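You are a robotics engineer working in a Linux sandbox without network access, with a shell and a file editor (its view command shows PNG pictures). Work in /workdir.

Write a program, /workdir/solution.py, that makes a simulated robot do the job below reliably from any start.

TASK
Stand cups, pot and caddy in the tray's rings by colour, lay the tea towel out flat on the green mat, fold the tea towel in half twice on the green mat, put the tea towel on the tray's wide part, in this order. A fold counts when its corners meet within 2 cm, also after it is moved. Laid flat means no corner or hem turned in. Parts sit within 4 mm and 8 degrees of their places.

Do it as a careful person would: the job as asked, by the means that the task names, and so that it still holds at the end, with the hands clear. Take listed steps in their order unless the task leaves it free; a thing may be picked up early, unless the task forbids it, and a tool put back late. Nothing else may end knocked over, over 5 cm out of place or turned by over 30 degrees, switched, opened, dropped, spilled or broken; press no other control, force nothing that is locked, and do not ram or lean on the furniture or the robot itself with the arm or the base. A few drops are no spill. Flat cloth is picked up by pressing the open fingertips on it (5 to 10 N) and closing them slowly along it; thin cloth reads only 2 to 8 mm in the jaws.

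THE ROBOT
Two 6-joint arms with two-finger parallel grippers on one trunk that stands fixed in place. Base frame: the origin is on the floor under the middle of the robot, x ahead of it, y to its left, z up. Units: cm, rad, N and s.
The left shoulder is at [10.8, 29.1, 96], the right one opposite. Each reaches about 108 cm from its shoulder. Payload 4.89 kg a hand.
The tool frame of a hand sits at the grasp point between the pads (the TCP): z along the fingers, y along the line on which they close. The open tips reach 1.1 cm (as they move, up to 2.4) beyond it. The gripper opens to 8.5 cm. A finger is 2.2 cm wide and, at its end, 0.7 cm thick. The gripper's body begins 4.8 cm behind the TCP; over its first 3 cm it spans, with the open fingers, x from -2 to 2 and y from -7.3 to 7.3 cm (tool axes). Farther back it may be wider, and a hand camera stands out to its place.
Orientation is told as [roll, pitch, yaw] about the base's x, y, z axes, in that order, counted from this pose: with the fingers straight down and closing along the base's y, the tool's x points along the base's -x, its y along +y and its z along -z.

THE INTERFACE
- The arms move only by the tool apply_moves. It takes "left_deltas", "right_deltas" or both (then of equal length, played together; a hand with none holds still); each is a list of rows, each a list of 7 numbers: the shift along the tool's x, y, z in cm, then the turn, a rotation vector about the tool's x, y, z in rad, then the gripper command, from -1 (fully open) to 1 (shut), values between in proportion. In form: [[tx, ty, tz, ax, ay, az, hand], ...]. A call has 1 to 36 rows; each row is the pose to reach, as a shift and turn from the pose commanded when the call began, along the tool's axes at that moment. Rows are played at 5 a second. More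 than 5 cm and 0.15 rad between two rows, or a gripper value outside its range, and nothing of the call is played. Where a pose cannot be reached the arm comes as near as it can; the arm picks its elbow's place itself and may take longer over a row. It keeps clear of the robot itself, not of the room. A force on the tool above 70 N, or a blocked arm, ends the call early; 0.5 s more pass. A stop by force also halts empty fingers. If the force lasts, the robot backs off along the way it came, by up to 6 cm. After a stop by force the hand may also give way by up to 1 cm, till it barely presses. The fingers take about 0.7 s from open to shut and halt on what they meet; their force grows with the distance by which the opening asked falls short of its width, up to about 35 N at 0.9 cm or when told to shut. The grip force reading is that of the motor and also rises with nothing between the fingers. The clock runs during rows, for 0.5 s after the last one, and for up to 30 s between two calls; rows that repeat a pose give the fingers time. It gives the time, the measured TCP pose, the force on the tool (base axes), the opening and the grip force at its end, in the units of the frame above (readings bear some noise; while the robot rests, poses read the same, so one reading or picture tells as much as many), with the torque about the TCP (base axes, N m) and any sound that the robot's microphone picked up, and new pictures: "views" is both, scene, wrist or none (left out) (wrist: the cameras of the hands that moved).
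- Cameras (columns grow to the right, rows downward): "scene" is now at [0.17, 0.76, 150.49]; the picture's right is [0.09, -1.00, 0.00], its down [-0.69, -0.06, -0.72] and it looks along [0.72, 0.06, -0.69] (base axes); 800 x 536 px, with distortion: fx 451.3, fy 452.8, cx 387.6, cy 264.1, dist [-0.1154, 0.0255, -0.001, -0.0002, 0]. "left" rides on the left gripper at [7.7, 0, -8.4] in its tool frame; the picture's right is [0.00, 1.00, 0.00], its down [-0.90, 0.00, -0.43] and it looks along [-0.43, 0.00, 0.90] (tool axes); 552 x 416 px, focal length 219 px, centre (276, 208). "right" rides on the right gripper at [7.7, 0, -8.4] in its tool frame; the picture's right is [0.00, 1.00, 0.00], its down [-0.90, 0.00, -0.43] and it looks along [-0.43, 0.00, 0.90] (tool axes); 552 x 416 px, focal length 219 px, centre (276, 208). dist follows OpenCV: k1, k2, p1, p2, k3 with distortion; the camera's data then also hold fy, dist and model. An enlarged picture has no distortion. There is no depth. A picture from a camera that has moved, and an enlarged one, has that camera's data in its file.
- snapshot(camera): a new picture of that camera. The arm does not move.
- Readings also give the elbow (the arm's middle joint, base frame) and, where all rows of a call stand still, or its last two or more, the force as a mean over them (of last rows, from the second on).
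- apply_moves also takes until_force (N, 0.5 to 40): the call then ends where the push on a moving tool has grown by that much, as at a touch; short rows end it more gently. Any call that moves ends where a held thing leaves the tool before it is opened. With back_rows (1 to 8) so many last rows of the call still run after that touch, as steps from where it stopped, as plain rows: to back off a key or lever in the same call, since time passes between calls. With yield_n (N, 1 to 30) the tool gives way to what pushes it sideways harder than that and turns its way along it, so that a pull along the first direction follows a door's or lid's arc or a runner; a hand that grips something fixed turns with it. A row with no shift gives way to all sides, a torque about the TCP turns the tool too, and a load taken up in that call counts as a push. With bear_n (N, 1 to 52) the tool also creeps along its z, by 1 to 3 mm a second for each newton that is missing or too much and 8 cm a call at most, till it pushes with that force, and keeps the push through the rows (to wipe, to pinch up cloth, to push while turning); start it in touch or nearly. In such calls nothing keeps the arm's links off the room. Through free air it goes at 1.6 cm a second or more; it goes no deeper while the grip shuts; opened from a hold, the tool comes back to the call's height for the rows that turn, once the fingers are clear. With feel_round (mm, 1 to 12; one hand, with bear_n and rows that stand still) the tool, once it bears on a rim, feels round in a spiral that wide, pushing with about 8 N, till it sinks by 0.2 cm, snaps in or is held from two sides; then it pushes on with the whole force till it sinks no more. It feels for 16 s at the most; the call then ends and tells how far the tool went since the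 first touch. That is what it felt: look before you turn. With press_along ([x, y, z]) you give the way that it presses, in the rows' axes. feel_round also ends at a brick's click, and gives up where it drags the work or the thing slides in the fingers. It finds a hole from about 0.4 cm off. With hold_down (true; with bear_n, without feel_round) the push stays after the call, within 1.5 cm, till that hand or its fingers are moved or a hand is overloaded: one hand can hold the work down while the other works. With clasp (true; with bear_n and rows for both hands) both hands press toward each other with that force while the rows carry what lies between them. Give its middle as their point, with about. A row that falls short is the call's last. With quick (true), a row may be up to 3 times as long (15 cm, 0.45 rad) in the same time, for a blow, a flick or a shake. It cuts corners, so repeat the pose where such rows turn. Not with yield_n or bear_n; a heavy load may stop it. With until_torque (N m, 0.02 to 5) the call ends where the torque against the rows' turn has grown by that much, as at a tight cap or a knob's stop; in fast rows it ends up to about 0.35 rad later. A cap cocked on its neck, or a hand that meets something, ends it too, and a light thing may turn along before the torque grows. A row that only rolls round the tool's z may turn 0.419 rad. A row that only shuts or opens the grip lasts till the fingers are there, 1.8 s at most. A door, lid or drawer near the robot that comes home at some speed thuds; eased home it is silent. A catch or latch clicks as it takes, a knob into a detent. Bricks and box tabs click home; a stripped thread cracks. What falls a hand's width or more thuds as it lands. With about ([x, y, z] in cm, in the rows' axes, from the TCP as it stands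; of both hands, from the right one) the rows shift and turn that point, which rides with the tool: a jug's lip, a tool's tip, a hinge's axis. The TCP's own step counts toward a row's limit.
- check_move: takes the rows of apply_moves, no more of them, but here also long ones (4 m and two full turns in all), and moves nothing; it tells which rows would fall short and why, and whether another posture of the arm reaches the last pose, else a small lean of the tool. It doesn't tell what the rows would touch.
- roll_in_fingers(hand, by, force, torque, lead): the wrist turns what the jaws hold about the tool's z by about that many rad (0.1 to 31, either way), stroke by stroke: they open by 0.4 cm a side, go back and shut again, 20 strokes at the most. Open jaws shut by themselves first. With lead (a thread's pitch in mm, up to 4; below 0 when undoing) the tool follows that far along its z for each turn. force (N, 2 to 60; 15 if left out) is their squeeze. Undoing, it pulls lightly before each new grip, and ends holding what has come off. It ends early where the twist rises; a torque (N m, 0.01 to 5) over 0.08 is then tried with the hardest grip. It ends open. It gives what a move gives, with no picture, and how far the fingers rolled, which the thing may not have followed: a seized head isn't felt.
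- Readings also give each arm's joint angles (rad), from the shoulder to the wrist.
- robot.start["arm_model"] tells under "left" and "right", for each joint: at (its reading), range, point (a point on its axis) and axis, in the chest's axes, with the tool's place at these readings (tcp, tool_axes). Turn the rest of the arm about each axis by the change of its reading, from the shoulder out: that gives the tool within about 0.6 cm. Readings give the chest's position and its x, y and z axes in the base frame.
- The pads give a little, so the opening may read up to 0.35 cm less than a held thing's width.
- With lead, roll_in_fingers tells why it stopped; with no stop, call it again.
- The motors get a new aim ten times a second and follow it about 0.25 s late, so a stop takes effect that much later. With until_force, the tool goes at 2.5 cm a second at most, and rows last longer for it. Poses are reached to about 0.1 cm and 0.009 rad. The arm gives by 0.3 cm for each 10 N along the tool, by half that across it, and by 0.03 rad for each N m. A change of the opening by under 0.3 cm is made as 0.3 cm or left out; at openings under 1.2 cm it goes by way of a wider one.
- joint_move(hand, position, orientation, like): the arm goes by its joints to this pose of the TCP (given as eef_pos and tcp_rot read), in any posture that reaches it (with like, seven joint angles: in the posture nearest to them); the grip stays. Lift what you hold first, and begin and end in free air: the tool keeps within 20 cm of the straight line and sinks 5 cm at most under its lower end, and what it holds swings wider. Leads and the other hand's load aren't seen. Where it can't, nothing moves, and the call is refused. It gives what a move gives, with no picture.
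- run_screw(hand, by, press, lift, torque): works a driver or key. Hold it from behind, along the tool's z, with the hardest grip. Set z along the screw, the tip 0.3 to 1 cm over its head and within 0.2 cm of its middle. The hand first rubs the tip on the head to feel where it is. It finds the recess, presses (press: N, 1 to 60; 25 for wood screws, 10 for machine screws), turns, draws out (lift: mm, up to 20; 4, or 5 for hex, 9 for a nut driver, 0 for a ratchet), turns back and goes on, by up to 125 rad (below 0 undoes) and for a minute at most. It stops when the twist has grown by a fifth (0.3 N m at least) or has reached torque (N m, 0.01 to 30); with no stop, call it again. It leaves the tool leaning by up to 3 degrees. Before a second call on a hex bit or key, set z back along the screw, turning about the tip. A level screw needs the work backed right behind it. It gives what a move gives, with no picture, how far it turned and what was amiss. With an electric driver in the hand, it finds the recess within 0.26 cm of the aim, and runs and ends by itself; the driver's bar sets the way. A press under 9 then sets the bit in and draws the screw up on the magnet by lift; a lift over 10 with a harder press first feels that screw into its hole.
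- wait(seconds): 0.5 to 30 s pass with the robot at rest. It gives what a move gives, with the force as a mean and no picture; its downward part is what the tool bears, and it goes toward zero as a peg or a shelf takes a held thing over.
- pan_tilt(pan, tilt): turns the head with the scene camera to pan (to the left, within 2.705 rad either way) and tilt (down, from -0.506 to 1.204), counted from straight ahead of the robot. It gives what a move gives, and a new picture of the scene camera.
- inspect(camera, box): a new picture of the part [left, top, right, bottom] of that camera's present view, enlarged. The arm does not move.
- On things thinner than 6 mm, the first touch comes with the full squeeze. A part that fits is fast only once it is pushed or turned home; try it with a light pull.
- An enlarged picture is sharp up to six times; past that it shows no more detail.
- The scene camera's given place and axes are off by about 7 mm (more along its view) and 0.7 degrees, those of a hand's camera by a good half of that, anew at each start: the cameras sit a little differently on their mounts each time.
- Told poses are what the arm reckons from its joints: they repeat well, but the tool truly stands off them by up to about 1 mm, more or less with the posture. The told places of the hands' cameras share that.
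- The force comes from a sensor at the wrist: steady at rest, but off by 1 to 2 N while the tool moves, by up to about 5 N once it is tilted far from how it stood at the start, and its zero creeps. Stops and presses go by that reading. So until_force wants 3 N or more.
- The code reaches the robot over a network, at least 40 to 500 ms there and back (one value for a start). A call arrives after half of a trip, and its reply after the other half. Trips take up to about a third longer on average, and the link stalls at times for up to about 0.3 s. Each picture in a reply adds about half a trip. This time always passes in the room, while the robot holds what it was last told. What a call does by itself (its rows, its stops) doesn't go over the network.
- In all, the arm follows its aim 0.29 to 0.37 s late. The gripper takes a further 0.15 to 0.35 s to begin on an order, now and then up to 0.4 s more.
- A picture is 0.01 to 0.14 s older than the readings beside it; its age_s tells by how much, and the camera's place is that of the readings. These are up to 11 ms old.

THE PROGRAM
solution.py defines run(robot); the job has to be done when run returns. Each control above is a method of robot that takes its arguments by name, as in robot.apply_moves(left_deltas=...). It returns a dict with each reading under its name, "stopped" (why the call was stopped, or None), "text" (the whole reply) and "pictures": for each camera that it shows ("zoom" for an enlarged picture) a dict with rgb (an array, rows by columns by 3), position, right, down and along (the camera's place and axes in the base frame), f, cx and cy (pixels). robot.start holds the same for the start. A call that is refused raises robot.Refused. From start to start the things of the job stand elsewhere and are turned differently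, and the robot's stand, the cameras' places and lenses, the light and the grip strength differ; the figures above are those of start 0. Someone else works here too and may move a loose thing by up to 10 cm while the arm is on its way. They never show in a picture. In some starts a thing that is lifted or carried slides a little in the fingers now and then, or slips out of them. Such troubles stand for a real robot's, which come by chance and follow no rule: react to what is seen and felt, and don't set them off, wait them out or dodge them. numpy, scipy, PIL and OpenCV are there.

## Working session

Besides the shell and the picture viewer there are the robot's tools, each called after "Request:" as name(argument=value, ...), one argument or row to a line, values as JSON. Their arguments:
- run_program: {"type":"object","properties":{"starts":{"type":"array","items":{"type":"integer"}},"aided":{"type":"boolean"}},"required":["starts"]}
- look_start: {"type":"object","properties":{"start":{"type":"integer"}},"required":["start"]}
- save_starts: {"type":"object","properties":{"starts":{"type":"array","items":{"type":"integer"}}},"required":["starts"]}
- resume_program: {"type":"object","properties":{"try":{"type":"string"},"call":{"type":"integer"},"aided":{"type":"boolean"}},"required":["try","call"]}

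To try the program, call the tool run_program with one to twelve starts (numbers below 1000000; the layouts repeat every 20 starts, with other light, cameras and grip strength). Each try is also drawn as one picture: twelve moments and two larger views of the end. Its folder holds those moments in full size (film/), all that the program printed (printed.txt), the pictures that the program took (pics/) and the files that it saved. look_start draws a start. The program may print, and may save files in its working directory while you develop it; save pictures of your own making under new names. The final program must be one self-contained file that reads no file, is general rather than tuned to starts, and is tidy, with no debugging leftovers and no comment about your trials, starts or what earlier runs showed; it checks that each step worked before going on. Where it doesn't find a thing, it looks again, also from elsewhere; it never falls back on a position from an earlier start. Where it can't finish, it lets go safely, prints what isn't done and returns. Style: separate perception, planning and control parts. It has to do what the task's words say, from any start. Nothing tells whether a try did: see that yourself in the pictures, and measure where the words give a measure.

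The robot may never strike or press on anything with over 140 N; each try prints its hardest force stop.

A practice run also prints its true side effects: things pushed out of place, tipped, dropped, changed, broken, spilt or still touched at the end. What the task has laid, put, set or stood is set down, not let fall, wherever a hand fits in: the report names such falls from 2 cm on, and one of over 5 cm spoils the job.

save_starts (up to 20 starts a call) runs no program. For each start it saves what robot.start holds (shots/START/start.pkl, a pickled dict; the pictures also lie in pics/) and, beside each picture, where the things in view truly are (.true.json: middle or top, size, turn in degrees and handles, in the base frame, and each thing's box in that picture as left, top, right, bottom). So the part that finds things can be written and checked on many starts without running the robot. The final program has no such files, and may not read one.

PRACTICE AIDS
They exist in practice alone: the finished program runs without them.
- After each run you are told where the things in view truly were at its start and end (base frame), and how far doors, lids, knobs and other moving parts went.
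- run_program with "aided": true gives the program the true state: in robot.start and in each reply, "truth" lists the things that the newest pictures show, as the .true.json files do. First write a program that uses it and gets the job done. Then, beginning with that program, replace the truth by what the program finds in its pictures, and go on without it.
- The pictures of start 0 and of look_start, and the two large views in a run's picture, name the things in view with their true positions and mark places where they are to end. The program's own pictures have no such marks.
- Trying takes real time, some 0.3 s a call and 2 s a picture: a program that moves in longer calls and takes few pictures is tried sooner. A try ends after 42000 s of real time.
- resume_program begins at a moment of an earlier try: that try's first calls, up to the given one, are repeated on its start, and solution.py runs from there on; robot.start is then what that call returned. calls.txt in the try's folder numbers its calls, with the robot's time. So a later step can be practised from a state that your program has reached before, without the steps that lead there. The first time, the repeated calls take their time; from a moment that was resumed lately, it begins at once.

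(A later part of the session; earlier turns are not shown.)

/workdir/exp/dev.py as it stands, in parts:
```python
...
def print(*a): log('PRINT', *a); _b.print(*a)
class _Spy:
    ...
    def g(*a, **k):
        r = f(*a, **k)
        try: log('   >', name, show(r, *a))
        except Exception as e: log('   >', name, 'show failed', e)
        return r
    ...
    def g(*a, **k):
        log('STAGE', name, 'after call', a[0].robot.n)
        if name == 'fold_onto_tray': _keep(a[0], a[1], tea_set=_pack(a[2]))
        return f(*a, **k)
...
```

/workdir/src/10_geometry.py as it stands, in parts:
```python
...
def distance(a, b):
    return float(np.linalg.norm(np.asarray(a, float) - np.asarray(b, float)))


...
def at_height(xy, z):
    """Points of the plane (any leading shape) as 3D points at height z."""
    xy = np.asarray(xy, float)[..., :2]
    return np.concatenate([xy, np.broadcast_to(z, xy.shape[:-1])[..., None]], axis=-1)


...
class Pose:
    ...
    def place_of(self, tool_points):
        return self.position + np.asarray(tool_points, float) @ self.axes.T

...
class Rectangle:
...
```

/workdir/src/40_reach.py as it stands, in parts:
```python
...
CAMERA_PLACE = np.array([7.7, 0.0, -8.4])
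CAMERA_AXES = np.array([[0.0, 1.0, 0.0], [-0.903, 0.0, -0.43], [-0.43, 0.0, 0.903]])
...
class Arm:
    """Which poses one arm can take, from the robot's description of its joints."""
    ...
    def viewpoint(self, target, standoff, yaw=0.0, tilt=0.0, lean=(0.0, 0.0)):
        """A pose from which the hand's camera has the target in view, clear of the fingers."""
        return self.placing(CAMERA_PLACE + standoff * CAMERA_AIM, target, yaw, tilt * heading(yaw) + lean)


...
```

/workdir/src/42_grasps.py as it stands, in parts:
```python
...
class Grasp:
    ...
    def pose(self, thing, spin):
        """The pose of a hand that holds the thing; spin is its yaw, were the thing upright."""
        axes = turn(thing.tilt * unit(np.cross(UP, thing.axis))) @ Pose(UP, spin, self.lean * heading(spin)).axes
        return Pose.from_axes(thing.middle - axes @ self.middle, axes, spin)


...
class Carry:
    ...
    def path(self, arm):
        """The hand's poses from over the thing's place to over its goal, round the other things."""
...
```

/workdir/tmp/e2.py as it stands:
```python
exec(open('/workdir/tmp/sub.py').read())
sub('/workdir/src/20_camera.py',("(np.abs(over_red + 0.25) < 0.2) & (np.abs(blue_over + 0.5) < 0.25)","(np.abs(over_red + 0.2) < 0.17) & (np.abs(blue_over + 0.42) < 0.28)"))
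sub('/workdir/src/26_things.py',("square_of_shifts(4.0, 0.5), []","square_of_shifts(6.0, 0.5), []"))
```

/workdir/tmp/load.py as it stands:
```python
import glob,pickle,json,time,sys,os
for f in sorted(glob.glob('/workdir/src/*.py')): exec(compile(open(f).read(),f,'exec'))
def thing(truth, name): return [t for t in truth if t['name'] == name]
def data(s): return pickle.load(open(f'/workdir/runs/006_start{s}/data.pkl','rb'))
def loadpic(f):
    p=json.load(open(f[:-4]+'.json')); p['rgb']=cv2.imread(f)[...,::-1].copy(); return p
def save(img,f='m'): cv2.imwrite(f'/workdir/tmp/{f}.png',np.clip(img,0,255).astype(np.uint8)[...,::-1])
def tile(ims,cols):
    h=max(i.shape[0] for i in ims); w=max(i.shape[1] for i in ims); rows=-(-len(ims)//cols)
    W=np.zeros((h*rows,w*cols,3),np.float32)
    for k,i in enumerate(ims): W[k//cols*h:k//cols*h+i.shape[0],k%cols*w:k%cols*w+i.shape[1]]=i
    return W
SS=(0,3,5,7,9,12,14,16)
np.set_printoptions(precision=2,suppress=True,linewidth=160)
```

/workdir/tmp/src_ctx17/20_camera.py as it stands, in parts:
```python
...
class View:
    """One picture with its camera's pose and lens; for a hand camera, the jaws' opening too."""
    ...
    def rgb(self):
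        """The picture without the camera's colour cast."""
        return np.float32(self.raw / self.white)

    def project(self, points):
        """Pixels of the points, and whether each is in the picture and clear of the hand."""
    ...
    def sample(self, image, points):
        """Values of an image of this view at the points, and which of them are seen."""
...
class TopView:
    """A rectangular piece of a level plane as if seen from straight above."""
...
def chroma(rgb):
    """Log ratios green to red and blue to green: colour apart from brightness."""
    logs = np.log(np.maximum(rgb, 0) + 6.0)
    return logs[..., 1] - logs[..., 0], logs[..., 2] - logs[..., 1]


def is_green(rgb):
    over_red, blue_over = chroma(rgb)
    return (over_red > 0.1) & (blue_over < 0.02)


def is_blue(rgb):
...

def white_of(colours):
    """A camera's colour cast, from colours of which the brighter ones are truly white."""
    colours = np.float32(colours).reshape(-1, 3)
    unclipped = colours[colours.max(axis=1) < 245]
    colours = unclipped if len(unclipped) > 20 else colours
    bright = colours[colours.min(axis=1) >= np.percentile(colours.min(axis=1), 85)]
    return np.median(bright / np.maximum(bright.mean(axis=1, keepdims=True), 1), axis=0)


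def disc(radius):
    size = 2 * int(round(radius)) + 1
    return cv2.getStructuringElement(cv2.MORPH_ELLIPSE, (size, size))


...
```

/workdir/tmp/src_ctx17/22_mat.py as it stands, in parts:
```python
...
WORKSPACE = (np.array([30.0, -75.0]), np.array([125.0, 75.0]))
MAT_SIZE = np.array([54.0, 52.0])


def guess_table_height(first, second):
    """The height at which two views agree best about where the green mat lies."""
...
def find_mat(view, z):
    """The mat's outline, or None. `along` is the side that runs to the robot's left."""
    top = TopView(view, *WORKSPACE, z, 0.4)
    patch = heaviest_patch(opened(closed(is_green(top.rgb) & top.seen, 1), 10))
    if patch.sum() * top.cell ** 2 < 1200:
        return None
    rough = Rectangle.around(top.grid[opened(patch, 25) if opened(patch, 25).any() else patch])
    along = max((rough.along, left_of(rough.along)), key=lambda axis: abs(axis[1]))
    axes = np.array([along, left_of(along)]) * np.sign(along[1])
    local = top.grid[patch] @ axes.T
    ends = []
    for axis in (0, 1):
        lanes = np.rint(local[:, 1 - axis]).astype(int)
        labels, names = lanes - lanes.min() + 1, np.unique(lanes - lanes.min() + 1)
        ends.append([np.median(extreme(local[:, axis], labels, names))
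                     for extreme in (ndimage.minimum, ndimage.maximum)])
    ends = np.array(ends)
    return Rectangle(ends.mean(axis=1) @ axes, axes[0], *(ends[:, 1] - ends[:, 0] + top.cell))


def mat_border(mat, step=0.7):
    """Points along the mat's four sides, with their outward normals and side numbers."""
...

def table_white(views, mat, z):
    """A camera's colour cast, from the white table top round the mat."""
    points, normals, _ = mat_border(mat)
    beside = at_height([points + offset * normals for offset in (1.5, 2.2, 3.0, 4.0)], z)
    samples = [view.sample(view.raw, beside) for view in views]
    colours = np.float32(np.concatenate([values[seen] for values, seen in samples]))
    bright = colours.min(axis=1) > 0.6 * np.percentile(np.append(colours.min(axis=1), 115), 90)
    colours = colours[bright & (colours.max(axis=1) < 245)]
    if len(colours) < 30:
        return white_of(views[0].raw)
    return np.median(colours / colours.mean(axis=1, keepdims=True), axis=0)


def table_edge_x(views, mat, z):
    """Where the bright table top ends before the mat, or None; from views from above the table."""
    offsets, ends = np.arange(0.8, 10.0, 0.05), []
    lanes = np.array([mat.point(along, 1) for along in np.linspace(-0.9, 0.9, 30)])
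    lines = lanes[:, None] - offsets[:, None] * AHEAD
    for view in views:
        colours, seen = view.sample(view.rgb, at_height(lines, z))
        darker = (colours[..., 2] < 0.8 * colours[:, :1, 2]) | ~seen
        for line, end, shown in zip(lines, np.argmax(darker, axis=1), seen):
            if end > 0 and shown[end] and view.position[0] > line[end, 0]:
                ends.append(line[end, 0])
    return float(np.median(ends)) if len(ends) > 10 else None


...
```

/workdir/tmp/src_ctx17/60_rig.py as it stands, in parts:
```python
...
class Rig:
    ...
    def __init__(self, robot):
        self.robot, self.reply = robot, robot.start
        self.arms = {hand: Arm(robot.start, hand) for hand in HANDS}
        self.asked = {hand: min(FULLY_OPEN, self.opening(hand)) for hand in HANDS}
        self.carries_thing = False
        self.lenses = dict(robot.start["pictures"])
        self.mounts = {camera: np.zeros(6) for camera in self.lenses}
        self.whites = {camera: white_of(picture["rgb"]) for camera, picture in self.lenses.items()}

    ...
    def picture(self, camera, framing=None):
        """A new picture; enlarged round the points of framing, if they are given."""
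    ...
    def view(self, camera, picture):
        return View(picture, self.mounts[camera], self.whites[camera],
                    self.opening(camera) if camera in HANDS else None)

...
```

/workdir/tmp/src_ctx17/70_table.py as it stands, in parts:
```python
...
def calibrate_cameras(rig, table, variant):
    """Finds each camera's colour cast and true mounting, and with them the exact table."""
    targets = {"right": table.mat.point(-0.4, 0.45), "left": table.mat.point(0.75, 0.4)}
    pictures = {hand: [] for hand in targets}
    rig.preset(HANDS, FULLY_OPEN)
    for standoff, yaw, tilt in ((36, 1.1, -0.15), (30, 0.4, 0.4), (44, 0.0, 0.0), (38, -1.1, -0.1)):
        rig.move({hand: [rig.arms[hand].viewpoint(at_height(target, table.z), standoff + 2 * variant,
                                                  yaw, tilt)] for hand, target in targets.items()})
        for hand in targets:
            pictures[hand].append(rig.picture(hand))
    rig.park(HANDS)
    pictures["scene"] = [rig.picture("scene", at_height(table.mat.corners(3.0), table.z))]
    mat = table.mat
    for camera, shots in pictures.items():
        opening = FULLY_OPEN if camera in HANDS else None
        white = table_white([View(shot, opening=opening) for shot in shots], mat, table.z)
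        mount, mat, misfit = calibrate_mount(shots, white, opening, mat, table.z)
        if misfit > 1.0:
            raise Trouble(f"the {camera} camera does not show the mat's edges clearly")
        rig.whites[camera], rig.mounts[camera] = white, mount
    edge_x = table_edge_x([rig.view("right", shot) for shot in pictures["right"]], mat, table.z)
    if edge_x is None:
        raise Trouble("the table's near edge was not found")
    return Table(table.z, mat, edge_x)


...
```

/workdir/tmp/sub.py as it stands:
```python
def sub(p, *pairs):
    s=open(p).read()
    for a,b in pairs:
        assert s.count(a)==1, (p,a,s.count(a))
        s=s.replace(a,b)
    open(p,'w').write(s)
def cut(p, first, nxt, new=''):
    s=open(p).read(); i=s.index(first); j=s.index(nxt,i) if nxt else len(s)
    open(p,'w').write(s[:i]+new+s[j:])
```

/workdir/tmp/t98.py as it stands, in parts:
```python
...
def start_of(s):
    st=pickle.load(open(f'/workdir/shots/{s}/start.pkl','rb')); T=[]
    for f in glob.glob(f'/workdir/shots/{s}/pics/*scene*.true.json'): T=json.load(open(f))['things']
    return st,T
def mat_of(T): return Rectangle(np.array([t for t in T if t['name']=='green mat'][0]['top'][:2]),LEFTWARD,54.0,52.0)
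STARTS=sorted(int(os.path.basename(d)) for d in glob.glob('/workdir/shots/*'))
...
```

View /workdir/tmp/m.png

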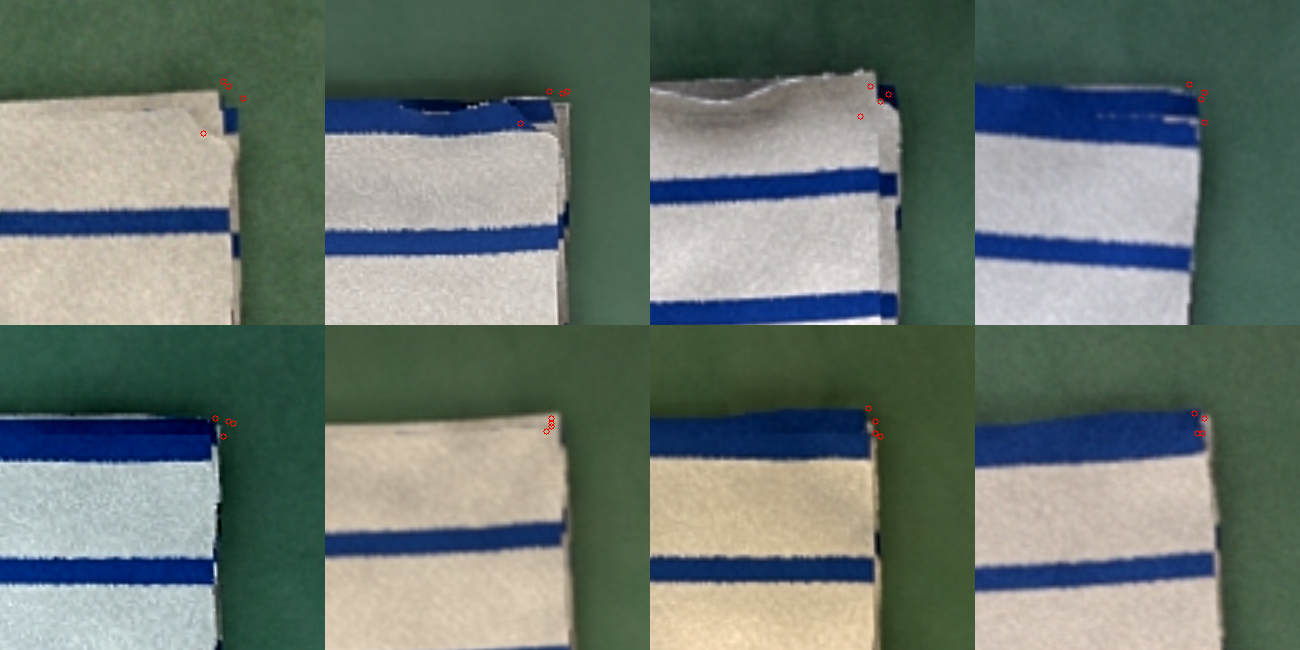

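```bash
cd /workdir; cp -r src tmp/src_ctx20; cat > tmp/e1.py <<'E'
exec(open('/workdir/tmp/sub.py').read())
sub('src/20_camera.py',
('''def is_green(rgb):
    over_red, blue_over = chroma(rgb)
    return (over_red > 0.1) & (blue_over < 0.02)
''','''def is_green(rgb):
    """Holds under glare too, and whether a camera's cast is warm or cold."""
    over_red, blue_over = chroma(rgb)
    return (over_red - blue_over > 0.14) & (over_red + blue_over > -0.25) & (blue_over < 0.1)
'''))
cut('src/20_camera.py','def white_of','def disc','')
sub('src/22_mat.py',
('''MAT_SIZE = np.array([54.0, 52.0])
''','''MAT_SIZE, MAT_TINT = np.array([54.0, 52.0]), np.array([0.79, 1.0, 0.885])
'''),
('''    return Rectangle(ends.mean(axis=1) @ axes, axes[0], *(ends[:, 1] - ends[:, 0] + top.cell))
''','''    size = ends[:, 1] - ends[:, 0] + top.cell
    return Rectangle(ends.mean(axis=1) @ axes, axes[0], *size) if (size > 0.8 * MAT_SIZE).all() else None
'''))
cut('src/22_mat.py','def table_white','def table_edge_x','''def colour_cast(views, mat, z):
    """A camera's colour cast, from the white table top round the mat; where that is overexposed,
    from the mat itself."""
    def colours_at(offsets):
        spots = at_height([points + offset * normals for offset in offsets], z)
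        samples = [view.sample(view.raw, spots) for view in views]
        return np.float32(np.concatenate([values[seen] for values, seen in samples]))

    points, normals, _ = mat_border(mat)
    whites, greens = colours_at((1.5, 2.2, 3.0, 4.0)), colours_at((-3.0, -6.0))
    whites = whites[whites.min(axis=1) > 0.6 * np.percentile(np.append(whites.min(axis=1), 115), 90)]
    unclipped = whites[whites.max(axis=1) < 245]
    if len(unclipped) < max(30, len(whites) / 3):
        unclipped = greens[is_green(greens)] / MAT_TINT
    if len(unclipped) == 0:
        return np.ones(3)
    return np.median(unclipped / unclipped.mean(axis=1, keepdims=True), axis=0)


''')
sub('src/70_table.py',('white = table_white(','white = colour_cast('))
sub('src/60_rig.py',('''{camera: white_of(picture["rgb"]) for camera, picture in self.lenses.items()}''','''{camera: np.ones(3) for camera in self.lenses}'''))
E
python3 tmp/e1.py; cat > tmp/t102.py <<'E'
exec(open('/workdir/tmp/t98.py').read().split("if __name__")[0])
def old_green(rgb):
    a,b=chroma(rgb); return (a>0.1)&(b<0.02)
R=[]
for s in STARTS:
    st,T=start_of(s); mat=mat_of(T)
    sv=View(st['pictures']['scene']); rv=View(st['pictures']['right'],opening=8.5)
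    z=guess_table_height(sv,rv); m=find_mat(sv,72.03)
    row=[s,z or 0,*( (distance(m.centre,mat.centre),m.length,m.width) if m else (99,0,0))]
    for cam in ('scene','right'):
        p=st['pictures'][cam]; op=8.5 if cam!='scene' else None; v0=View(p,opening=op)
        w=colour_cast([v0],mat,72.03)
        pts,nr,_=mat_border(mat); g,seen=v0.sample(v0.raw,at_height(pts-4*nr,72.03)); g=np.float32(g[seen]); g=g[is_green(g)]/MAT_TINT
        wm=np.median(g/g.mean(1,keepdims=True),0)
        v=View(p,white=w,opening=op); t=TopView(v,mat.centre-22,mat.centre+22,72.03,0.5)
        o,seen=v.sample(v.rgb,at_height(pts+2.5*nr,72.03)); o=o[seen]
        row+=[is_green(t.rgb[t.seen]).mean(),old_green(t.rgb[t.seen]).mean(),is_green(o).mean(),old_green(o).mean(),*(wm-w)]
    R.append(row)
R=np.array(R)
for k,n in enumerate('s z cerr L W  sG sGold sOut sOutOld dR dG dB rG rGold rOut rOutOld dR dG dB'.split()): print(n,np.percentile(R[:,k],[0,2,10,50,90,98,100]))
print(R[np.argsort(R[:,5])[:3]]); print(R[np.argsort(-R[:,2])[:3]])
E
time python3 tmp/t102.py
```

```text
s [  0.     2.38  11.9  136.5  184.1  193.62 196.  ]
z [ 0.   67.88 70.   72.5  74.5  75.5  79.  ]
cerr [ 0.    0.35  0.85  2.66 99.   99.   99.  ]
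L [  0.    0.    0.   53.6  54.8  55.2 132.2]
W [ 0.    0.    0.   47.76 51.6  52.71 84.  ]
sG [0.73 0.75 0.79 0.93 0.99 1.   1.  ]
sGold [0.7  0.75 0.79 0.92 0.99 1.   1.  ]
sOut [0.   0.   0.05 0.09 0.13 0.23 0.4 ]
sOutOld [0.   0.   0.04 0.09 0.13 0.24 0.38]
dR [-0.02 -0.02 -0.01 -0.    0.02  0.03  0.04]
dG [-0.02 -0.01 -0.01 -0.    0.    0.01  0.01]
dB [-0.03 -0.02 -0.01  0.    0.02  0.02  0.02]
rG [0.94 0.95 1.   1.   1.   1.   1.  ]
rGold [0.93 0.95 1.   1.   1.   1.   1.  ]
rOut [0.   0.   0.   0.03 0.08 0.12 0.34]
rOutOld [0.   0.   0.   0.03 0.07 0.12 0.34]
dR [-0.03 -0.02 -0.02 -0.    0.01  0.02  0.03]
dG [-0.01 -0.   -0.    0.    0.01  0.01  0.01]
dB [-0.04 -0.02 -0.01  0.    0.01  0.02  0.03]
[[157.    73.    99.     0.     0.     0.73   0.7    0.09   0.09   0.04  -0.01  -0.03   0.98   0.98   0.     0.     0.02  -0.01  -0.02]
 [ 14.    72.5   99.     0.     0.     0.75   0.74   0.03   0.03   0.    -0.     0.     1.     1.     0.02   0.01   0.03   0.    -0.04]
 [195.    71.    99.     0.     0.     0.75   0.74   0.09   0.09   0.01  -0.    -0.01   1.     1.     0.09   0.07   0.01   0.    -0.01]]
[[ 0.   71.   99.    0.    0.    0.81  0.8   0.09  0.09  0.01 -0.   -0.    1.    1.    0.    0.   -0.    0.   -0.  ]
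 [ 4.   74.   99.    0.    0.    0.85  0.85  0.1   0.1  -0.    0.    0.    1.    1.    0.02  0.02 -0.01  0.    0.01]
 [ 7.   70.   99.    0.    0.    0.86  0.87  0.24  0.24 -0.02  0.    0.02  1.    1.    0.02  0.02 -0.02  0.    0.02]]
real	0m26.102s
user	0m25.921s
sys	0m0.172s
```

```bash
cd /workdir; cat > tmp/t103.py <<'E'
exec(open('/workdir/tmp/t98.py').read().split("if __name__")[0])
for d in sorted(glob.glob('runs/04[1-3]_start*')+glob.glob('runs/038_start*')):
    fs=[f for f in sorted(glob.glob(d+'/pics/*.png')) if not os.path.basename(f).startswith('000')]
    if len(fs)<2 or 'right' not in fs[0]: continue
    r,s=View(loadpic(fs[0]),opening=8.5),View(loadpic(fs[1]))
    z=guess_table_height(s,r); m=z and find_mat(s,z); m2=find_mat(s,72.03)
    print(d[5:],z,m and (m.centre,round(m.length),round(m.width)),m2 and (m2.centre,round(m2.length),round(m2.width)))
ims=[]
for s in STARTS:
    st,T=start_of(s); sv=View(st['pictures']['scene']); m=find_mat(sv,72.03); g=is_green(cv2.blur(sv.rgb,(3,3))).mean()
    if m and m.length>60 or g>0.2: print(s,g,m and m.length); ims+=[sv.rgb[::2,::2],np.dstack([is_green(sv.rgb)[::2,::2]*255.]*3)]
if ims: save(tile(ims[:12],4))
E
time python3 tmp/t103.py
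```

```text
038_start60 73.0 (array([ 88.8, -14.8]), 54, 52) (array([ 89.8, -15.2]), 54, 53)
038_start61 72.5 (array([ 79.4, -16.8]), 54, 52) (array([ 79.6, -17. ]), 54, 52)
038_start62 73.0 (array([ 85.02, -14.82]), 54, 53) (array([ 86.07, -15.11]), 55, 53)
038_start63 71.0 (array([ 78.61, -15.24]), 54, 52) (array([ 77.58, -15.06]), 54, 51)
038_start64 71.0 (array([ 88.6, -14. ]), 54, 51) (array([ 87.4, -14. ]), 53, 50)
038_start65 72.0 (array([ 83. , -20.6]), 53, 51) (array([ 83. , -20.6]), 53, 51)
038_start66 70.0 (array([ 84.6, -20.6]), 55, 52) (array([ 82.4, -20.2]), 53, 51)
038_start67 73.5 (array([ 83.8, -21.4]), 53, 51) (array([ 85.4, -21.6]), 54, 52)
038_start68 72.5 (array([ 83.62, -14.93]), 53, 52) (array([ 84.12, -15.06]), 54, 52)
038_start69 70.5 (array([ 83.69, -11.52]), 54, 51) (array([ 82.2, -11.2]), 53, 50)
038_start70 71.5 (array([ 84. , -10.4]), 54, 52) (array([ 83.4, -10.2]), 54, 52)
038_start71 70.0 (array([ 80.4, -15.6]), 55, 53) (array([ 78.4, -15.2]), 54, 52)
041_start72 74.0 (array([ 82.7, -16.2]), 53, 51) (array([ 85. , -16.4]), 54, 53)
041_start73 70.5 (array([ 85.32, -15.43]), 55, 53) (array([ 83.6, -15.2]), 54, 52)
041_start74 71.0 (array([ 83.97, -20.49]), 54, 51) (array([ 82.89, -20.21]), 53, 50)
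041_start75 71.0 (array([ 84.2, -24. ]), 54, 51) (array([ 83. , -23.6]), 53, 50)
041_start76 71.5 (array([ 79.4, -16.2]), 54, 52) (array([ 78.8, -16. ]), 54, 52)
041_start77 72.0 (array([ 84.8, -26.3]), 55, 52) (array([ 84.6, -26.3]), 55, 53)
041_start78 70.5 (array([ 83.6, -19. ]), 53, 51) (array([ 82. , -18.6]), 52, 50)
041_start79 73.0 (array([ 78.4, -16.8]), 54, 52) (array([ 79.4, -17.2]), 54, 53)
041_start80 74.0 (array([ 87.8, -14.2]), 53, 51) (array([ 90.2, -14.4]), 54, 53)
041_start81 73.5 (array([ 78.4, -14.6]), 53, 52) (array([ 80., -15.]), 54, 52)
041_start82 72.0 (array([ 84. , -15.8]), 54, 52) (array([ 84. , -15.8]), 54, 52)
041_start83 73.0 (array([ 78., -16.]), 53, 51) (array([ 78.94, -16.2 ]), 54, 52)
042_start60 73.0 (array([ 88.8, -14.8]), 54, 52) (array([ 89.8, -15.2]), 54, 53)
042_start61 72.5 (array([ 79.4, -16.8]), 54, 52) (array([ 79.6, -17. ]), 54, 52)
042_start62 73.0 (array([ 85.02, -14.82]), 54, 53) (array([ 86.07, -15.11]), 55, 53)
042_start63 71.0 (array([ 78.61, -15.24]), 54, 52) (array([ 77.57, -15.05]), 54, 51)
042_start64 71.0 (array([ 88.6, -14. ]), 54, 51) (array([ 87.4, -14. ]), 53, 50)
042_start66 70.0 (array([ 84.6, -20.6]), 55, 52) (array([ 82.4, -20.2]), 53, 51)
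042_start68 72.5 (array([ 83.62, -14.93]), 53, 52) (array([ 84.12, -15.08]), 54, 52)
042_start72 74.0 (array([ 82.8, -16.2]), 53, 52) (array([ 85. , -16.4]), 54, 53)
042_start74 71.0 (array([ 83.97, -20.49]), 54, 51) (array([ 82.89, -20.21]), 53, 50)
042_start75 71.0 (array([ 84.2, -24. ]), 54, 51) (array([ 83. , -23.6]), 53, 50)
042_start77 72.0 (array([ 84.8, -26.3]), 55, 52) (array([ 84.6, -26.3]), 55, 53)
042_start78 70.5 (array([ 83.6, -19. ]), 53, 51) (array([ 82. , -18.6]), 52, 50)
043_start84 71.5 (array([ 89. , -15.6]), 54, 51) (array([ 88.4, -15.6]), 54, 51)
043_start85 76.0 (array([ 82.8, -20.6]), 52, 51) (array([ 87.2, -21.6]), 55, 54)
043_start86 69.5 (array([ 84.6, -20.6]), 55, 52) (array([ 82. , -19.8]), 53, 50)
043_start87 73.5 (array([ 83.2, -20.4]), 54, 52) (array([ 84.8, -20.8]), 54, 52)
043_start88 73.5 (array([ 83.8, -14.2]), 54, 52) (array([ 85.4, -14.6]), 55, 53)
043_start89 70.0 (array([ 84.4, -10.6]), 54, 52) (array([ 82.4, -10.4]), 53, 50)
043_start90 75.5 (array([ 83. , -10.4]), 53, 51) (array([ 86.8, -11. ]), 55, 54)
043_start91 74.5 (array([ 77.4, -14. ]), 52, 50) (array([ 80. , -14.6]), 54, 52)
043_start92 74.0 (array([ 84.2, -15. ]), 53, 52) (array([ 86.2, -15.4]), 55, 54)
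043_start93 73.5 (array([ 83.5, -14.6]), 53, 52) (array([ 85. , -14.8]), 54, 53)
043_start94 75.0 (array([ 82.33, -20.05]), 52, 50) (array([ 85.52, -20.83]), 54, 52)
043_start98 70.5 (array([ 84.4, -21. ]), 54, 52) (array([ 82.89, -20.64]), 53, 51)
172 0.7215858208955224 132.2
real	0m17.442s
user	0m16.897s
sys	0m0.356s
```

View /workdir/tmp/m.png

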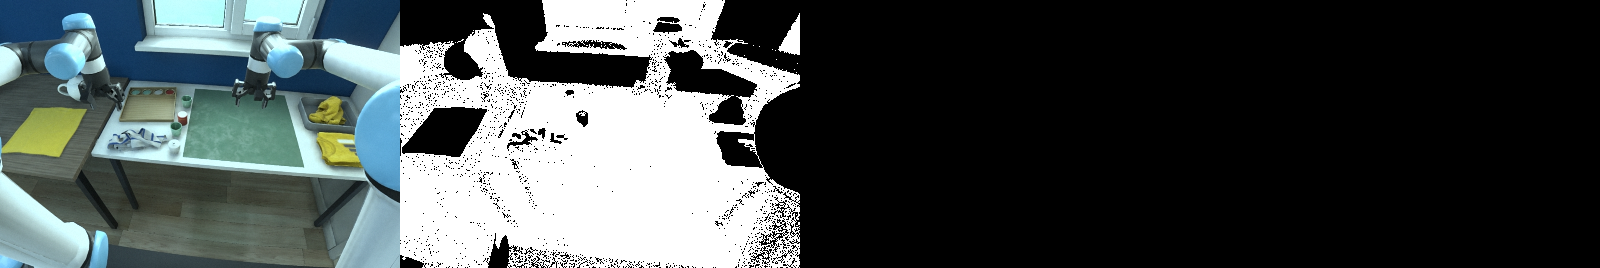

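```bash
cd /workdir; cat > tmp/e2.py <<'E'
exec(open('/workdir/tmp/sub.py').read())
sub('src/20_camera.py',('''def disc(radius):''','''def rough_cast(rgb):
    """A camera's colour cast, if the brightest parts of its picture are truly white."""
    colours = np.float32(rgb).reshape(-1, 3)
    bright = colours[colours.min(axis=1) >= np.percentile(colours.min(axis=1), 92)]
    return np.median(bright / np.maximum(bright.mean(axis=1, keepdims=True), 1), axis=0)


def disc(radius):'''))
sub('src/60_rig.py',('''{camera: np.ones(3) for camera in self.lenses}''','''{camera: rough_cast(picture["rgb"]) for camera, picture in self.lenses.items()}'''))
sub('src/22_mat.py',('''    whites, greens = colours_at((1.5, 2.2, 3.0, 4.0)), colours_at((-3.0, -6.0))
''','''    whites = colours_at((1.5, 2.2, 3.0, 4.0))
'''),('''        unclipped = greens[is_green(greens)] / MAT_TINT
    if len(unclipped) == 0:
        return np.ones(3)
''','''        unclipped = colours_at((-3.0, -6.0)) / MAT_TINT
    if len(unclipped) == 0:
        return rough_cast(views[0].raw)
'''))
sub('src/22_mat.py',('''if (size > 0.8 * MAT_SIZE).all() else None''','''if np.allclose(size, MAT_SIZE, 0.2) else None'''))
E
python3 tmp/e2.py; cat > tmp/t104.py <<'E'
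exec(open('/workdir/tmp/t98.py').read().split("if __name__")[0])
R=[]
for s in STARTS:
    st,T=start_of(s); mat=mat_of(T); row=[s]; pts,nr,_=mat_border(mat)
    for cam in ('scene','right'):
        p=st['pictures'][cam]; op=8.5 if cam!='scene' else None
        w0=rough_cast(p['rgb']); w=colour_cast([View(p,opening=op)],mat,72.03)
        for ww in (w0,w):
            v=View(p,white=ww,opening=op)
            i,seen=v.sample(cv2.blur(v.rgb,(3,3)),at_height(pts-5*nr,72.03)); i=i[seen]
            o,seen=v.sample(cv2.blur(v.rgb,(3,3)),at_height(pts+3*nr,72.03)); o=o[seen]
            d=lambda c:np.median(np.subtract(*chroma(c)))
            row+=[d(i),d(o)]
        row+=list(w)
    R.append(row)
R=np.array(R)
for k,n in enumerate('s sIn0 sOut0 sIn sOut wR wG wB rIn0 rOut0 rIn rOut wR wG wB'.split()): print(n,np.percentile(R[:,k],[0,2,10,50,90,98,100]))
bad=0
for d in sorted(glob.glob('runs/04[1-3]_start*')+glob.glob('runs/038_start*')):
    fs=sorted(glob.glob(d+'/pics/*.png')); f0={c:[f for f in fs if f'000_{c}' in f] for c in ('right','scene')}
    fs=[f for f in fs if not os.path.basename(f).startswith('000')]
    if len(fs)<2 or 'right' not in fs[0]: continue
    W={c:rough_cast(loadpic((f0[c]+[fs[k]])[0])['rgb']) for k,c in enumerate(('right','scene'))}
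    r,s=View(loadpic(fs[0]),white=W['right'],opening=8.5),View(loadpic(fs[1]),white=W['scene'])
    z=guess_table_height(s,r); m=z and find_mat(s,z); m2=find_mat(s,72.03)
    if not (m and m2 and abs(z-72)<4.5): print(d,z,m,m2)
E
time python3 tmp/t104.py; cat tmp/t100.py; cat tmp/t99.py | head -40
```

```text
s [  0.     2.38  11.9  136.5  184.1  193.62 196.  ]
sIn0 [0.26 0.27 0.31 0.34 0.36 0.37 0.38]
sOut0 [-0.06 -0.03 -0.01  0.01  0.03  0.03  0.04]
sIn [0.28 0.31 0.31 0.33 0.34 0.35 0.35]
sOut [-0.02 -0.01 -0.   -0.    0.01  0.03  0.06]
wR [0.89 0.98 1.   1.04 1.08 1.11 1.13]
wG [0.98 0.99 0.99 1.01 1.02 1.03 1.06]
wB [0.87 0.88 0.91 0.95 1.   1.02 1.06]
rIn0 [0.3  0.31 0.33 0.35 0.36 0.38 0.38]
rOut0 [-0.01 -0.01 -0.    0.    0.01  0.02  0.03]
rIn [0.31 0.32 0.34 0.35 0.35 0.37 0.37]
rOut [-0.03 -0.02 -0.    0.    0.01  0.03  0.05]
wR [0.92 0.96 0.99 1.04 1.08 1.1  1.14]
wG [0.98 0.99 1.   1.01 1.02 1.03 1.03]
wB [0.87 0.89 0.91 0.95 1.   1.04 1.06]
exec(open('/workdir/tmp/t99.py').read().split("if __name__")[0].replace("ns=open","ns_=open").replace('exec(ns)','exec(ns_)') if 0 else open('/workdir/tmp/t99.py').read().rsplit("if __name__",1)[0])
_E=Edges; PAR=[50,1.5]
class Edges(_E):
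    def __init__(s,view,near,grain):
        _E.__init__(s,view,near,grain); t=s.tensor[...,0]
        noise=PAR[1]*np.percentile(t[t>1e-6],PAR[0])+1e-4
        s.direction=np.float32(s.tensor[...,1:]/(s.tensor[...,:1]+noise))
res={}
for fo,z,mat,W,M,fs in cases()[int(sys.argv[1])::2]:
    s=int(fo.split('start')[1]); tray,things=layout(s); views=[mk(f,W,M) for f in fs]
    pots=[t for t in things if t.kind is POT]
    if not pots: continue
    pot=pots[0]; row=f"{s:3d}"; region=(mat['centre']+(-29,0),mat['centre']+(29,68))
    for par in ((50,1.5),(25,1.5),(10,1.5),(10,0.7)):
        PAR[:]=par
        roughs=search_poses(views,[Thing(POT,np.zeros(3),UP)],square_of_shifts(2.4,0.3),region,tray)
        f=[refine_place(views,r,0.8) for r in roughs]
        good=[t for t in f if distance(t.foot[:2],pot.foot[:2])<0.8]; bad=[t for t in f if not t.overlaps(things)]
        bad2=[t.score*min(colour_fill(views,t)/0.9,1) for t in bad]
        row+=f" | {max([t.score for t in good],default=0):.2f} {max([t.score for t in bad],default=0):.2f} {max(bad2,default=0):.2f}"
    print(row,flush=True)
# first-survey views of saved runs, with truth from shots/<layout>
ns=open('/workdir/tmp/t70.py').read().split("if __name__")[0]; exec(ns)
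NM={'small tea cup':CUP,'sugar pot':POT,'tea caddy':CADDY}
def layout(s):
    T=json.load(open(f'/workdir/shots/{s%20}/pics/000_scene.true.json'))['things']; g=lambda n:[t for t in T if t['name']==n][0]
    t=g('tea tray'); w=g("tray's wide part")
    return Tray(np.array(t['centre'][:2]),angle_of(np.array(w['top'][:2])-t['centre'][:2]),72.03),[Thing(NM[t['name']],np.r_[t['centre'][:2],72.03],UP) for t in T if t['name'] in NM]
def cases():
    f='/workdir/tmp/surveys.pkl'
    if os.path.exists(f): return pickle.load(open(f,'rb'))
    out=[]
    for fo in sorted(glob.glob('/workdir/runs/03[8]*')+glob.glob('/workdir/runs/04[13]*')+glob.glob('/workdir/runs/022*')):
        try:
            table,W,M,rest=replay_calib(fo)
            if len(rest)>2 and 'zoom' in rest[0] and 'left' in rest[1]: out.append((fo,table.z,table.mat.__dict__,W,M,rest[:3]))
        except Exception as e: print(fo,type(e))
    pickle.dump(out,open(f,'wb')); return out
if __name__=='__main__' and len(sys.argv)>1:
  for fo,z,mat,W,M,fs in cases():
    s=int(fo.split('start')[1]); tray,things=layout(s); views=[mk(f,W,M) for f in fs]
    pots=[t for t in things if t.kind is POT]
    if not pots: continue
    pot=pots[0]; row=f"{s:3d} {pot.foot[:2]-mat['centre']}"
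    for grain in (0.22,0.12,0.06):
        row+=' |'
        for v in views:
            e=Edges(v,pot.foot,grain); p,t=pot.outline(v); a,n=e.agreement(p,t,square_of_shifts(0.3,0.1)); k=np.argmax(a)
            row+=f" {a[k]/max(n[k],1):.2f}" + (f"({n[k]/len(p):.1f})" if grain==0.22 else '')
    print(row,f"col {colour_share(views,pot)[0]:.2f}")
real	0m24.782s
user	0m24.339s
sys	0m0.232s
```

```bash
cd /workdir; grep -n "def viewpoint" -A18 src/40_reach.py; cat > tmp/t105.py <<'E'
exec(open('/workdir/tmp/t98.py').read().split("if __name__")[0])
st,T=start_of(13); arm=Arm(st,'left'); mat=mat_of(T)
def view_at(pose):
    axes=zip(("right","down","along"),CAMERA_AXES@pose.axes.T)
    return View(dict(st['pictures']['left'],position=pose.place_of(CAMERA_PLACE),**dict(axes)),opening=8.5)
def show(mc,off,standoff,tilt,swing=0):
    middle=at_height(mc+off,72.03); vs=[]
    for aside,yaw in ((8.0,swing-0.5),(-8.0,swing+0.5)):
        p=arm.viewpoint(middle+(0,aside,0),standoff,yaw,tilt); vs.append(view_at(p))
    print(off,standoff,tilt,swing,p.position)
    for x in range(28,-30,-7):
        print(f"{x:4d}",''.join(str(sum(v.project(np.array([at_height(mc+(x,y),z) for z in (72,78)]))[1].all() for v in vs)) for y in range(68,0,-3)))
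show(mat.centre,np.array((0,39)),38,0.15)
show(mat.centre,np.array((-7,39)),40,0.15)
show(mat.centre,np.array((-5,39)),40,0.3)
show(mat.centre,np.array((-5,39)),40,0.0)
P=[]
for s in range(20):
    st_,T=start_of(s); m=mat_of(T); P+=[np.array(t['centre'][:2])-m.centre for t in T if t['name'] in ('small tea cup','sugar pot','tea caddy')]
print(np.min(P,0),np.max(P,0))
E
python3 tmp/t105.py
```

```text
75:    def viewpoint(self, target, standoff, yaw=0.0, tilt=0.0, lean=(0.0, 0.0)):
76-        """A pose from which the hand's camera has the target in view, clear of the fingers."""
77-        return self.placing(CAMERA_PLACE + standoff * CAMERA_AIM, target, yaw, tilt * heading(yaw) + lean)
78-
79-
80-def hinge_at(azimuth):
81-    """The direction of the shoulder's and the elbow's axes."""
82-    return at_height(left_of(heading(azimuth)), 0.0)
83-
84-
85-def tip_reach(opening):
86-    """How far the fingertips stand out beyond the TCP."""
87-    return math.sqrt(5.7 ** 2 - (opening / 2 - 0.5) ** 2) - 3.3
88-
89-
90-SHUT_TIP = tip_reach(0.0) * UP
91-
92-
93-@functools.lru_cache
[ 0 39] 38 0.15 0 [78.94 13.03 99.94]
  28 12111112222221111121111
  21 11111122222222111111111
  14 11111222222222221111111
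   7 11111112222222111111111
   0 22222222222222222222222
  -7 22222222222222222222221
 -14 11122222222222222211111
 -21 00111112222222111100000
 -28 00000001100111000000000
[-7 39] 40 0.15 0 [ 71.26  12.66 101.79]
  28 21111111222221111112211
  21 12111112222222111122111
  14 11111122222222111211111
   7 11112222222222221111111
   0 11111122222222111111111
  -7 22222222222222212222222
 -14 22222222222222222222222
 -21 11222222222222222221111
 -28 11111122222222111111000
[-5 39] 40 0.3 0 [ 69.42  10.57 100.48]
  28 22111112222221111112221
  21 12111122222222111122111
  14 11121122222222212211111
   7 11111222222222221111111
   0 11111112222222111111111
  -7 22222222222222222222222
 -14 22222222222222222222221
 -21 11122222222222222211111
 -28 00111112222222111110000
[-5 39] 40 0.0 0 [ 77.23  14.83 102.43]
  28 11111111222211111112111
  21 11111112222221111111111
  14 11111122222222111111111
   7 11111222222222211111111
   0 11111112222221111111111
  -7 22222222222222222222222
 -14 22222222222222222222221
 -21 11122222222222222111110
 -28 00111112222221111110000
[-26.   20.2] [16.8 39.5]
```

```bash
cd /workdir; grep -n "def placing" -A16 src/40_reach.py; sed -n 31,128p src/60_rig.py
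```

```text
61:    def placing(self, tool_point, place, yaw, lean=(0.0, 0.0)):
62-        """The pose that puts a tool point at a place, leaned outward as far as that takes."""
63-        for extra in np.arange(0.0, 1.2, 0.04):
64-            pose = Pose.placing(tool_point, place, yaw, lean + extra * self.outward(place))
65-            if self.reaches(pose):
66-                return pose
67-        raise Trouble(f"{np.round(place)} is out of reach")
68-
69-    def eased(self, pose):
70-        """The pose itself or, if it is a little too far, leaned outward about the fingertips."""
71-        if self.reaches(pose, 0.7):
72-            return pose
73-        return self.placing(SHUT_TIP, pose.place_of(SHUT_TIP), pose.yaw, pose.lean)
74-
75-    def viewpoint(self, target, standoff, yaw=0.0, tilt=0.0, lean=(0.0, 0.0)):
76-        """A pose from which the hand's camera has the target in view, clear of the fingers."""
77-        return self.placing(CAMERA_PLACE + standoff * CAMERA_AIM, target, yaw, tilt * heading(yaw) + lean)
        return Pose.from_axes(self.reply[hand + "_eef_pos"], axes,
                              self.arms[hand].rough_yaw(self.reply[hand + "_joint angles"]))

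    def opening(self, hand):
        return self.reply[hand + "_width"]

    def tip(self, hand):
        return self.pose(hand).place_of(tip_reach(self.opening(hand)) * UP)

    @staticmethod
    def row(base, pose, opening):
        return [*map(float, (pose.position - base.position) @ base.axes),
                *map(float, Rotation.from_matrix(base.axes.T @ pose.axes).as_rotvec()),
                float(1 - 2 * opening / FULLY_OPEN)]

    def play(self, rows, openings=None, **options):
        """Plays rows of poses, in as many calls as it takes; tells whether they all ran.

        A call also ends where an arm lags a little or cloth drops off the fingers. The rows are
        then taken up from there.
        """
        first, total = 0, min(map(len, rows.values()), default=0)
        while first < total:
            bases = {hand: self.pose(hand) for hand in rows}
            indices = list(itertools.takewhile(
                lambda index: all(bases[hand].turn_to(rows[hand][index]) < 2.4 for hand in rows),
                range(first, min(first + 36, total))))
            self.reply = self.call("apply_moves", **options, **{hand + "_deltas": [
                self.row(bases[hand], rows[hand][index], openings[index] if openings else self.asked[hand])
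                for index in indices] for hand in rows})
            stopped = self.reply["stopped"]
            if stopped and (self.carries_thing or "left the tool" not in stopped):
                return False
            gaps = [max(self.pose(hand).gap_to(rows[hand][index]) for hand in rows) for index in indices]
            if not stopped and min(gaps) > 1.6:
                raise Trouble("an arm fell short of a pose")
            ran_out = not stopped and gaps[-1] < max(min(gaps) + 0.1, 1.0)
            first = indices[-1] + 1 if ran_out else max(indices[np.argmin(gaps)], first + 1)
        return True

    def move(self, paths, pace=BRISK):
        """Moves one hand or both together along lists of poses."""
        paths = {hand: [self.pose(hand), *map(self.arms[hand].eased, path)]
                 for hand, path in paths.items()}
        if paths and not self.play(path_rows(paths, pace)):
            raise Trouble(self.reply["stopped"])

    def go(self, hand, *poses, pace=BRISK):
        self.move({hand: poses}, pace)

    def go_until_touch(self, hand, *poses, pace, force=4.0):
        """Moves along poses; tells whether the hand met something on the way."""
        return not self.play(path_rows({hand: [self.pose(hand), *poses]}, pace), until_force=force)

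    def feel_for_hole(self, hand):
        """Presses what the hand holds down and feels round until it sinks."""
        pose = self.pose(hand)
        self.play({hand: [pose] * 2}, bear_n=8.0, feel_round=5.0,
                  press_along=[*map(float, -UP @ pose.axes)])

    def preset(self, hands, opening):
        """Asks for an opening that the jaws take during the next move."""
        self.asked.update({hand: opening for hand in hands})
        self.carries_thing = False

    def grip(self, hands, opening):
        """Sets the opening of the hands' jaws and waits for them."""
        self.preset(hands, opening)
        self.play({hand: [self.pose(hand)] for hand in hands})

    def shut_on_ground(self, hands, press):
        """Shuts the jaws slowly and with their tips pressing down."""
        for _ in range(3):
            count = round(max(map(self.opening, hands)) / 0.45) + 1
            deltas = {}
            for hand in hands:
                pose, first = self.pose(hand), min(self.opening(hand), FULLY_OPEN)
                steps = [first, first, *np.linspace(first, 0.0, count), 0.0]
                deltas[hand + "_deltas"] = [self.row(pose, pose, step * (step > 1.25)) for step in steps]
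            self.reply = self.call("apply_moves", **deltas, bear_n=press)
            if not self.reply["stopped"]:
                break
        self.preset(hands, 0.0)

    def rise(self, hands, z, pace=STEADY):
        """Lifts the hands that are lower than z straight up to that height."""
        poses = {hand: self.pose(hand) for hand in hands}
        self.move({hand: [pose.raised_to(z)] for hand, pose in poses.items()
                   if pose.position[2] < z - 1}, pace)

    def park(self, hands):
        self.move({hand: [PARKED[hand]] for hand in hands if self.pose(hand).gap_to(PARKED[hand]) > 2})

    def turn_head(self, pan, tilt):
        self.reply = self.call("pan_tilt", pan=pan, tilt=tilt)
        self.lenses["scene"] = self.reply["pictures"]["scene"]

    def picture(self, camera, framing=None):
```

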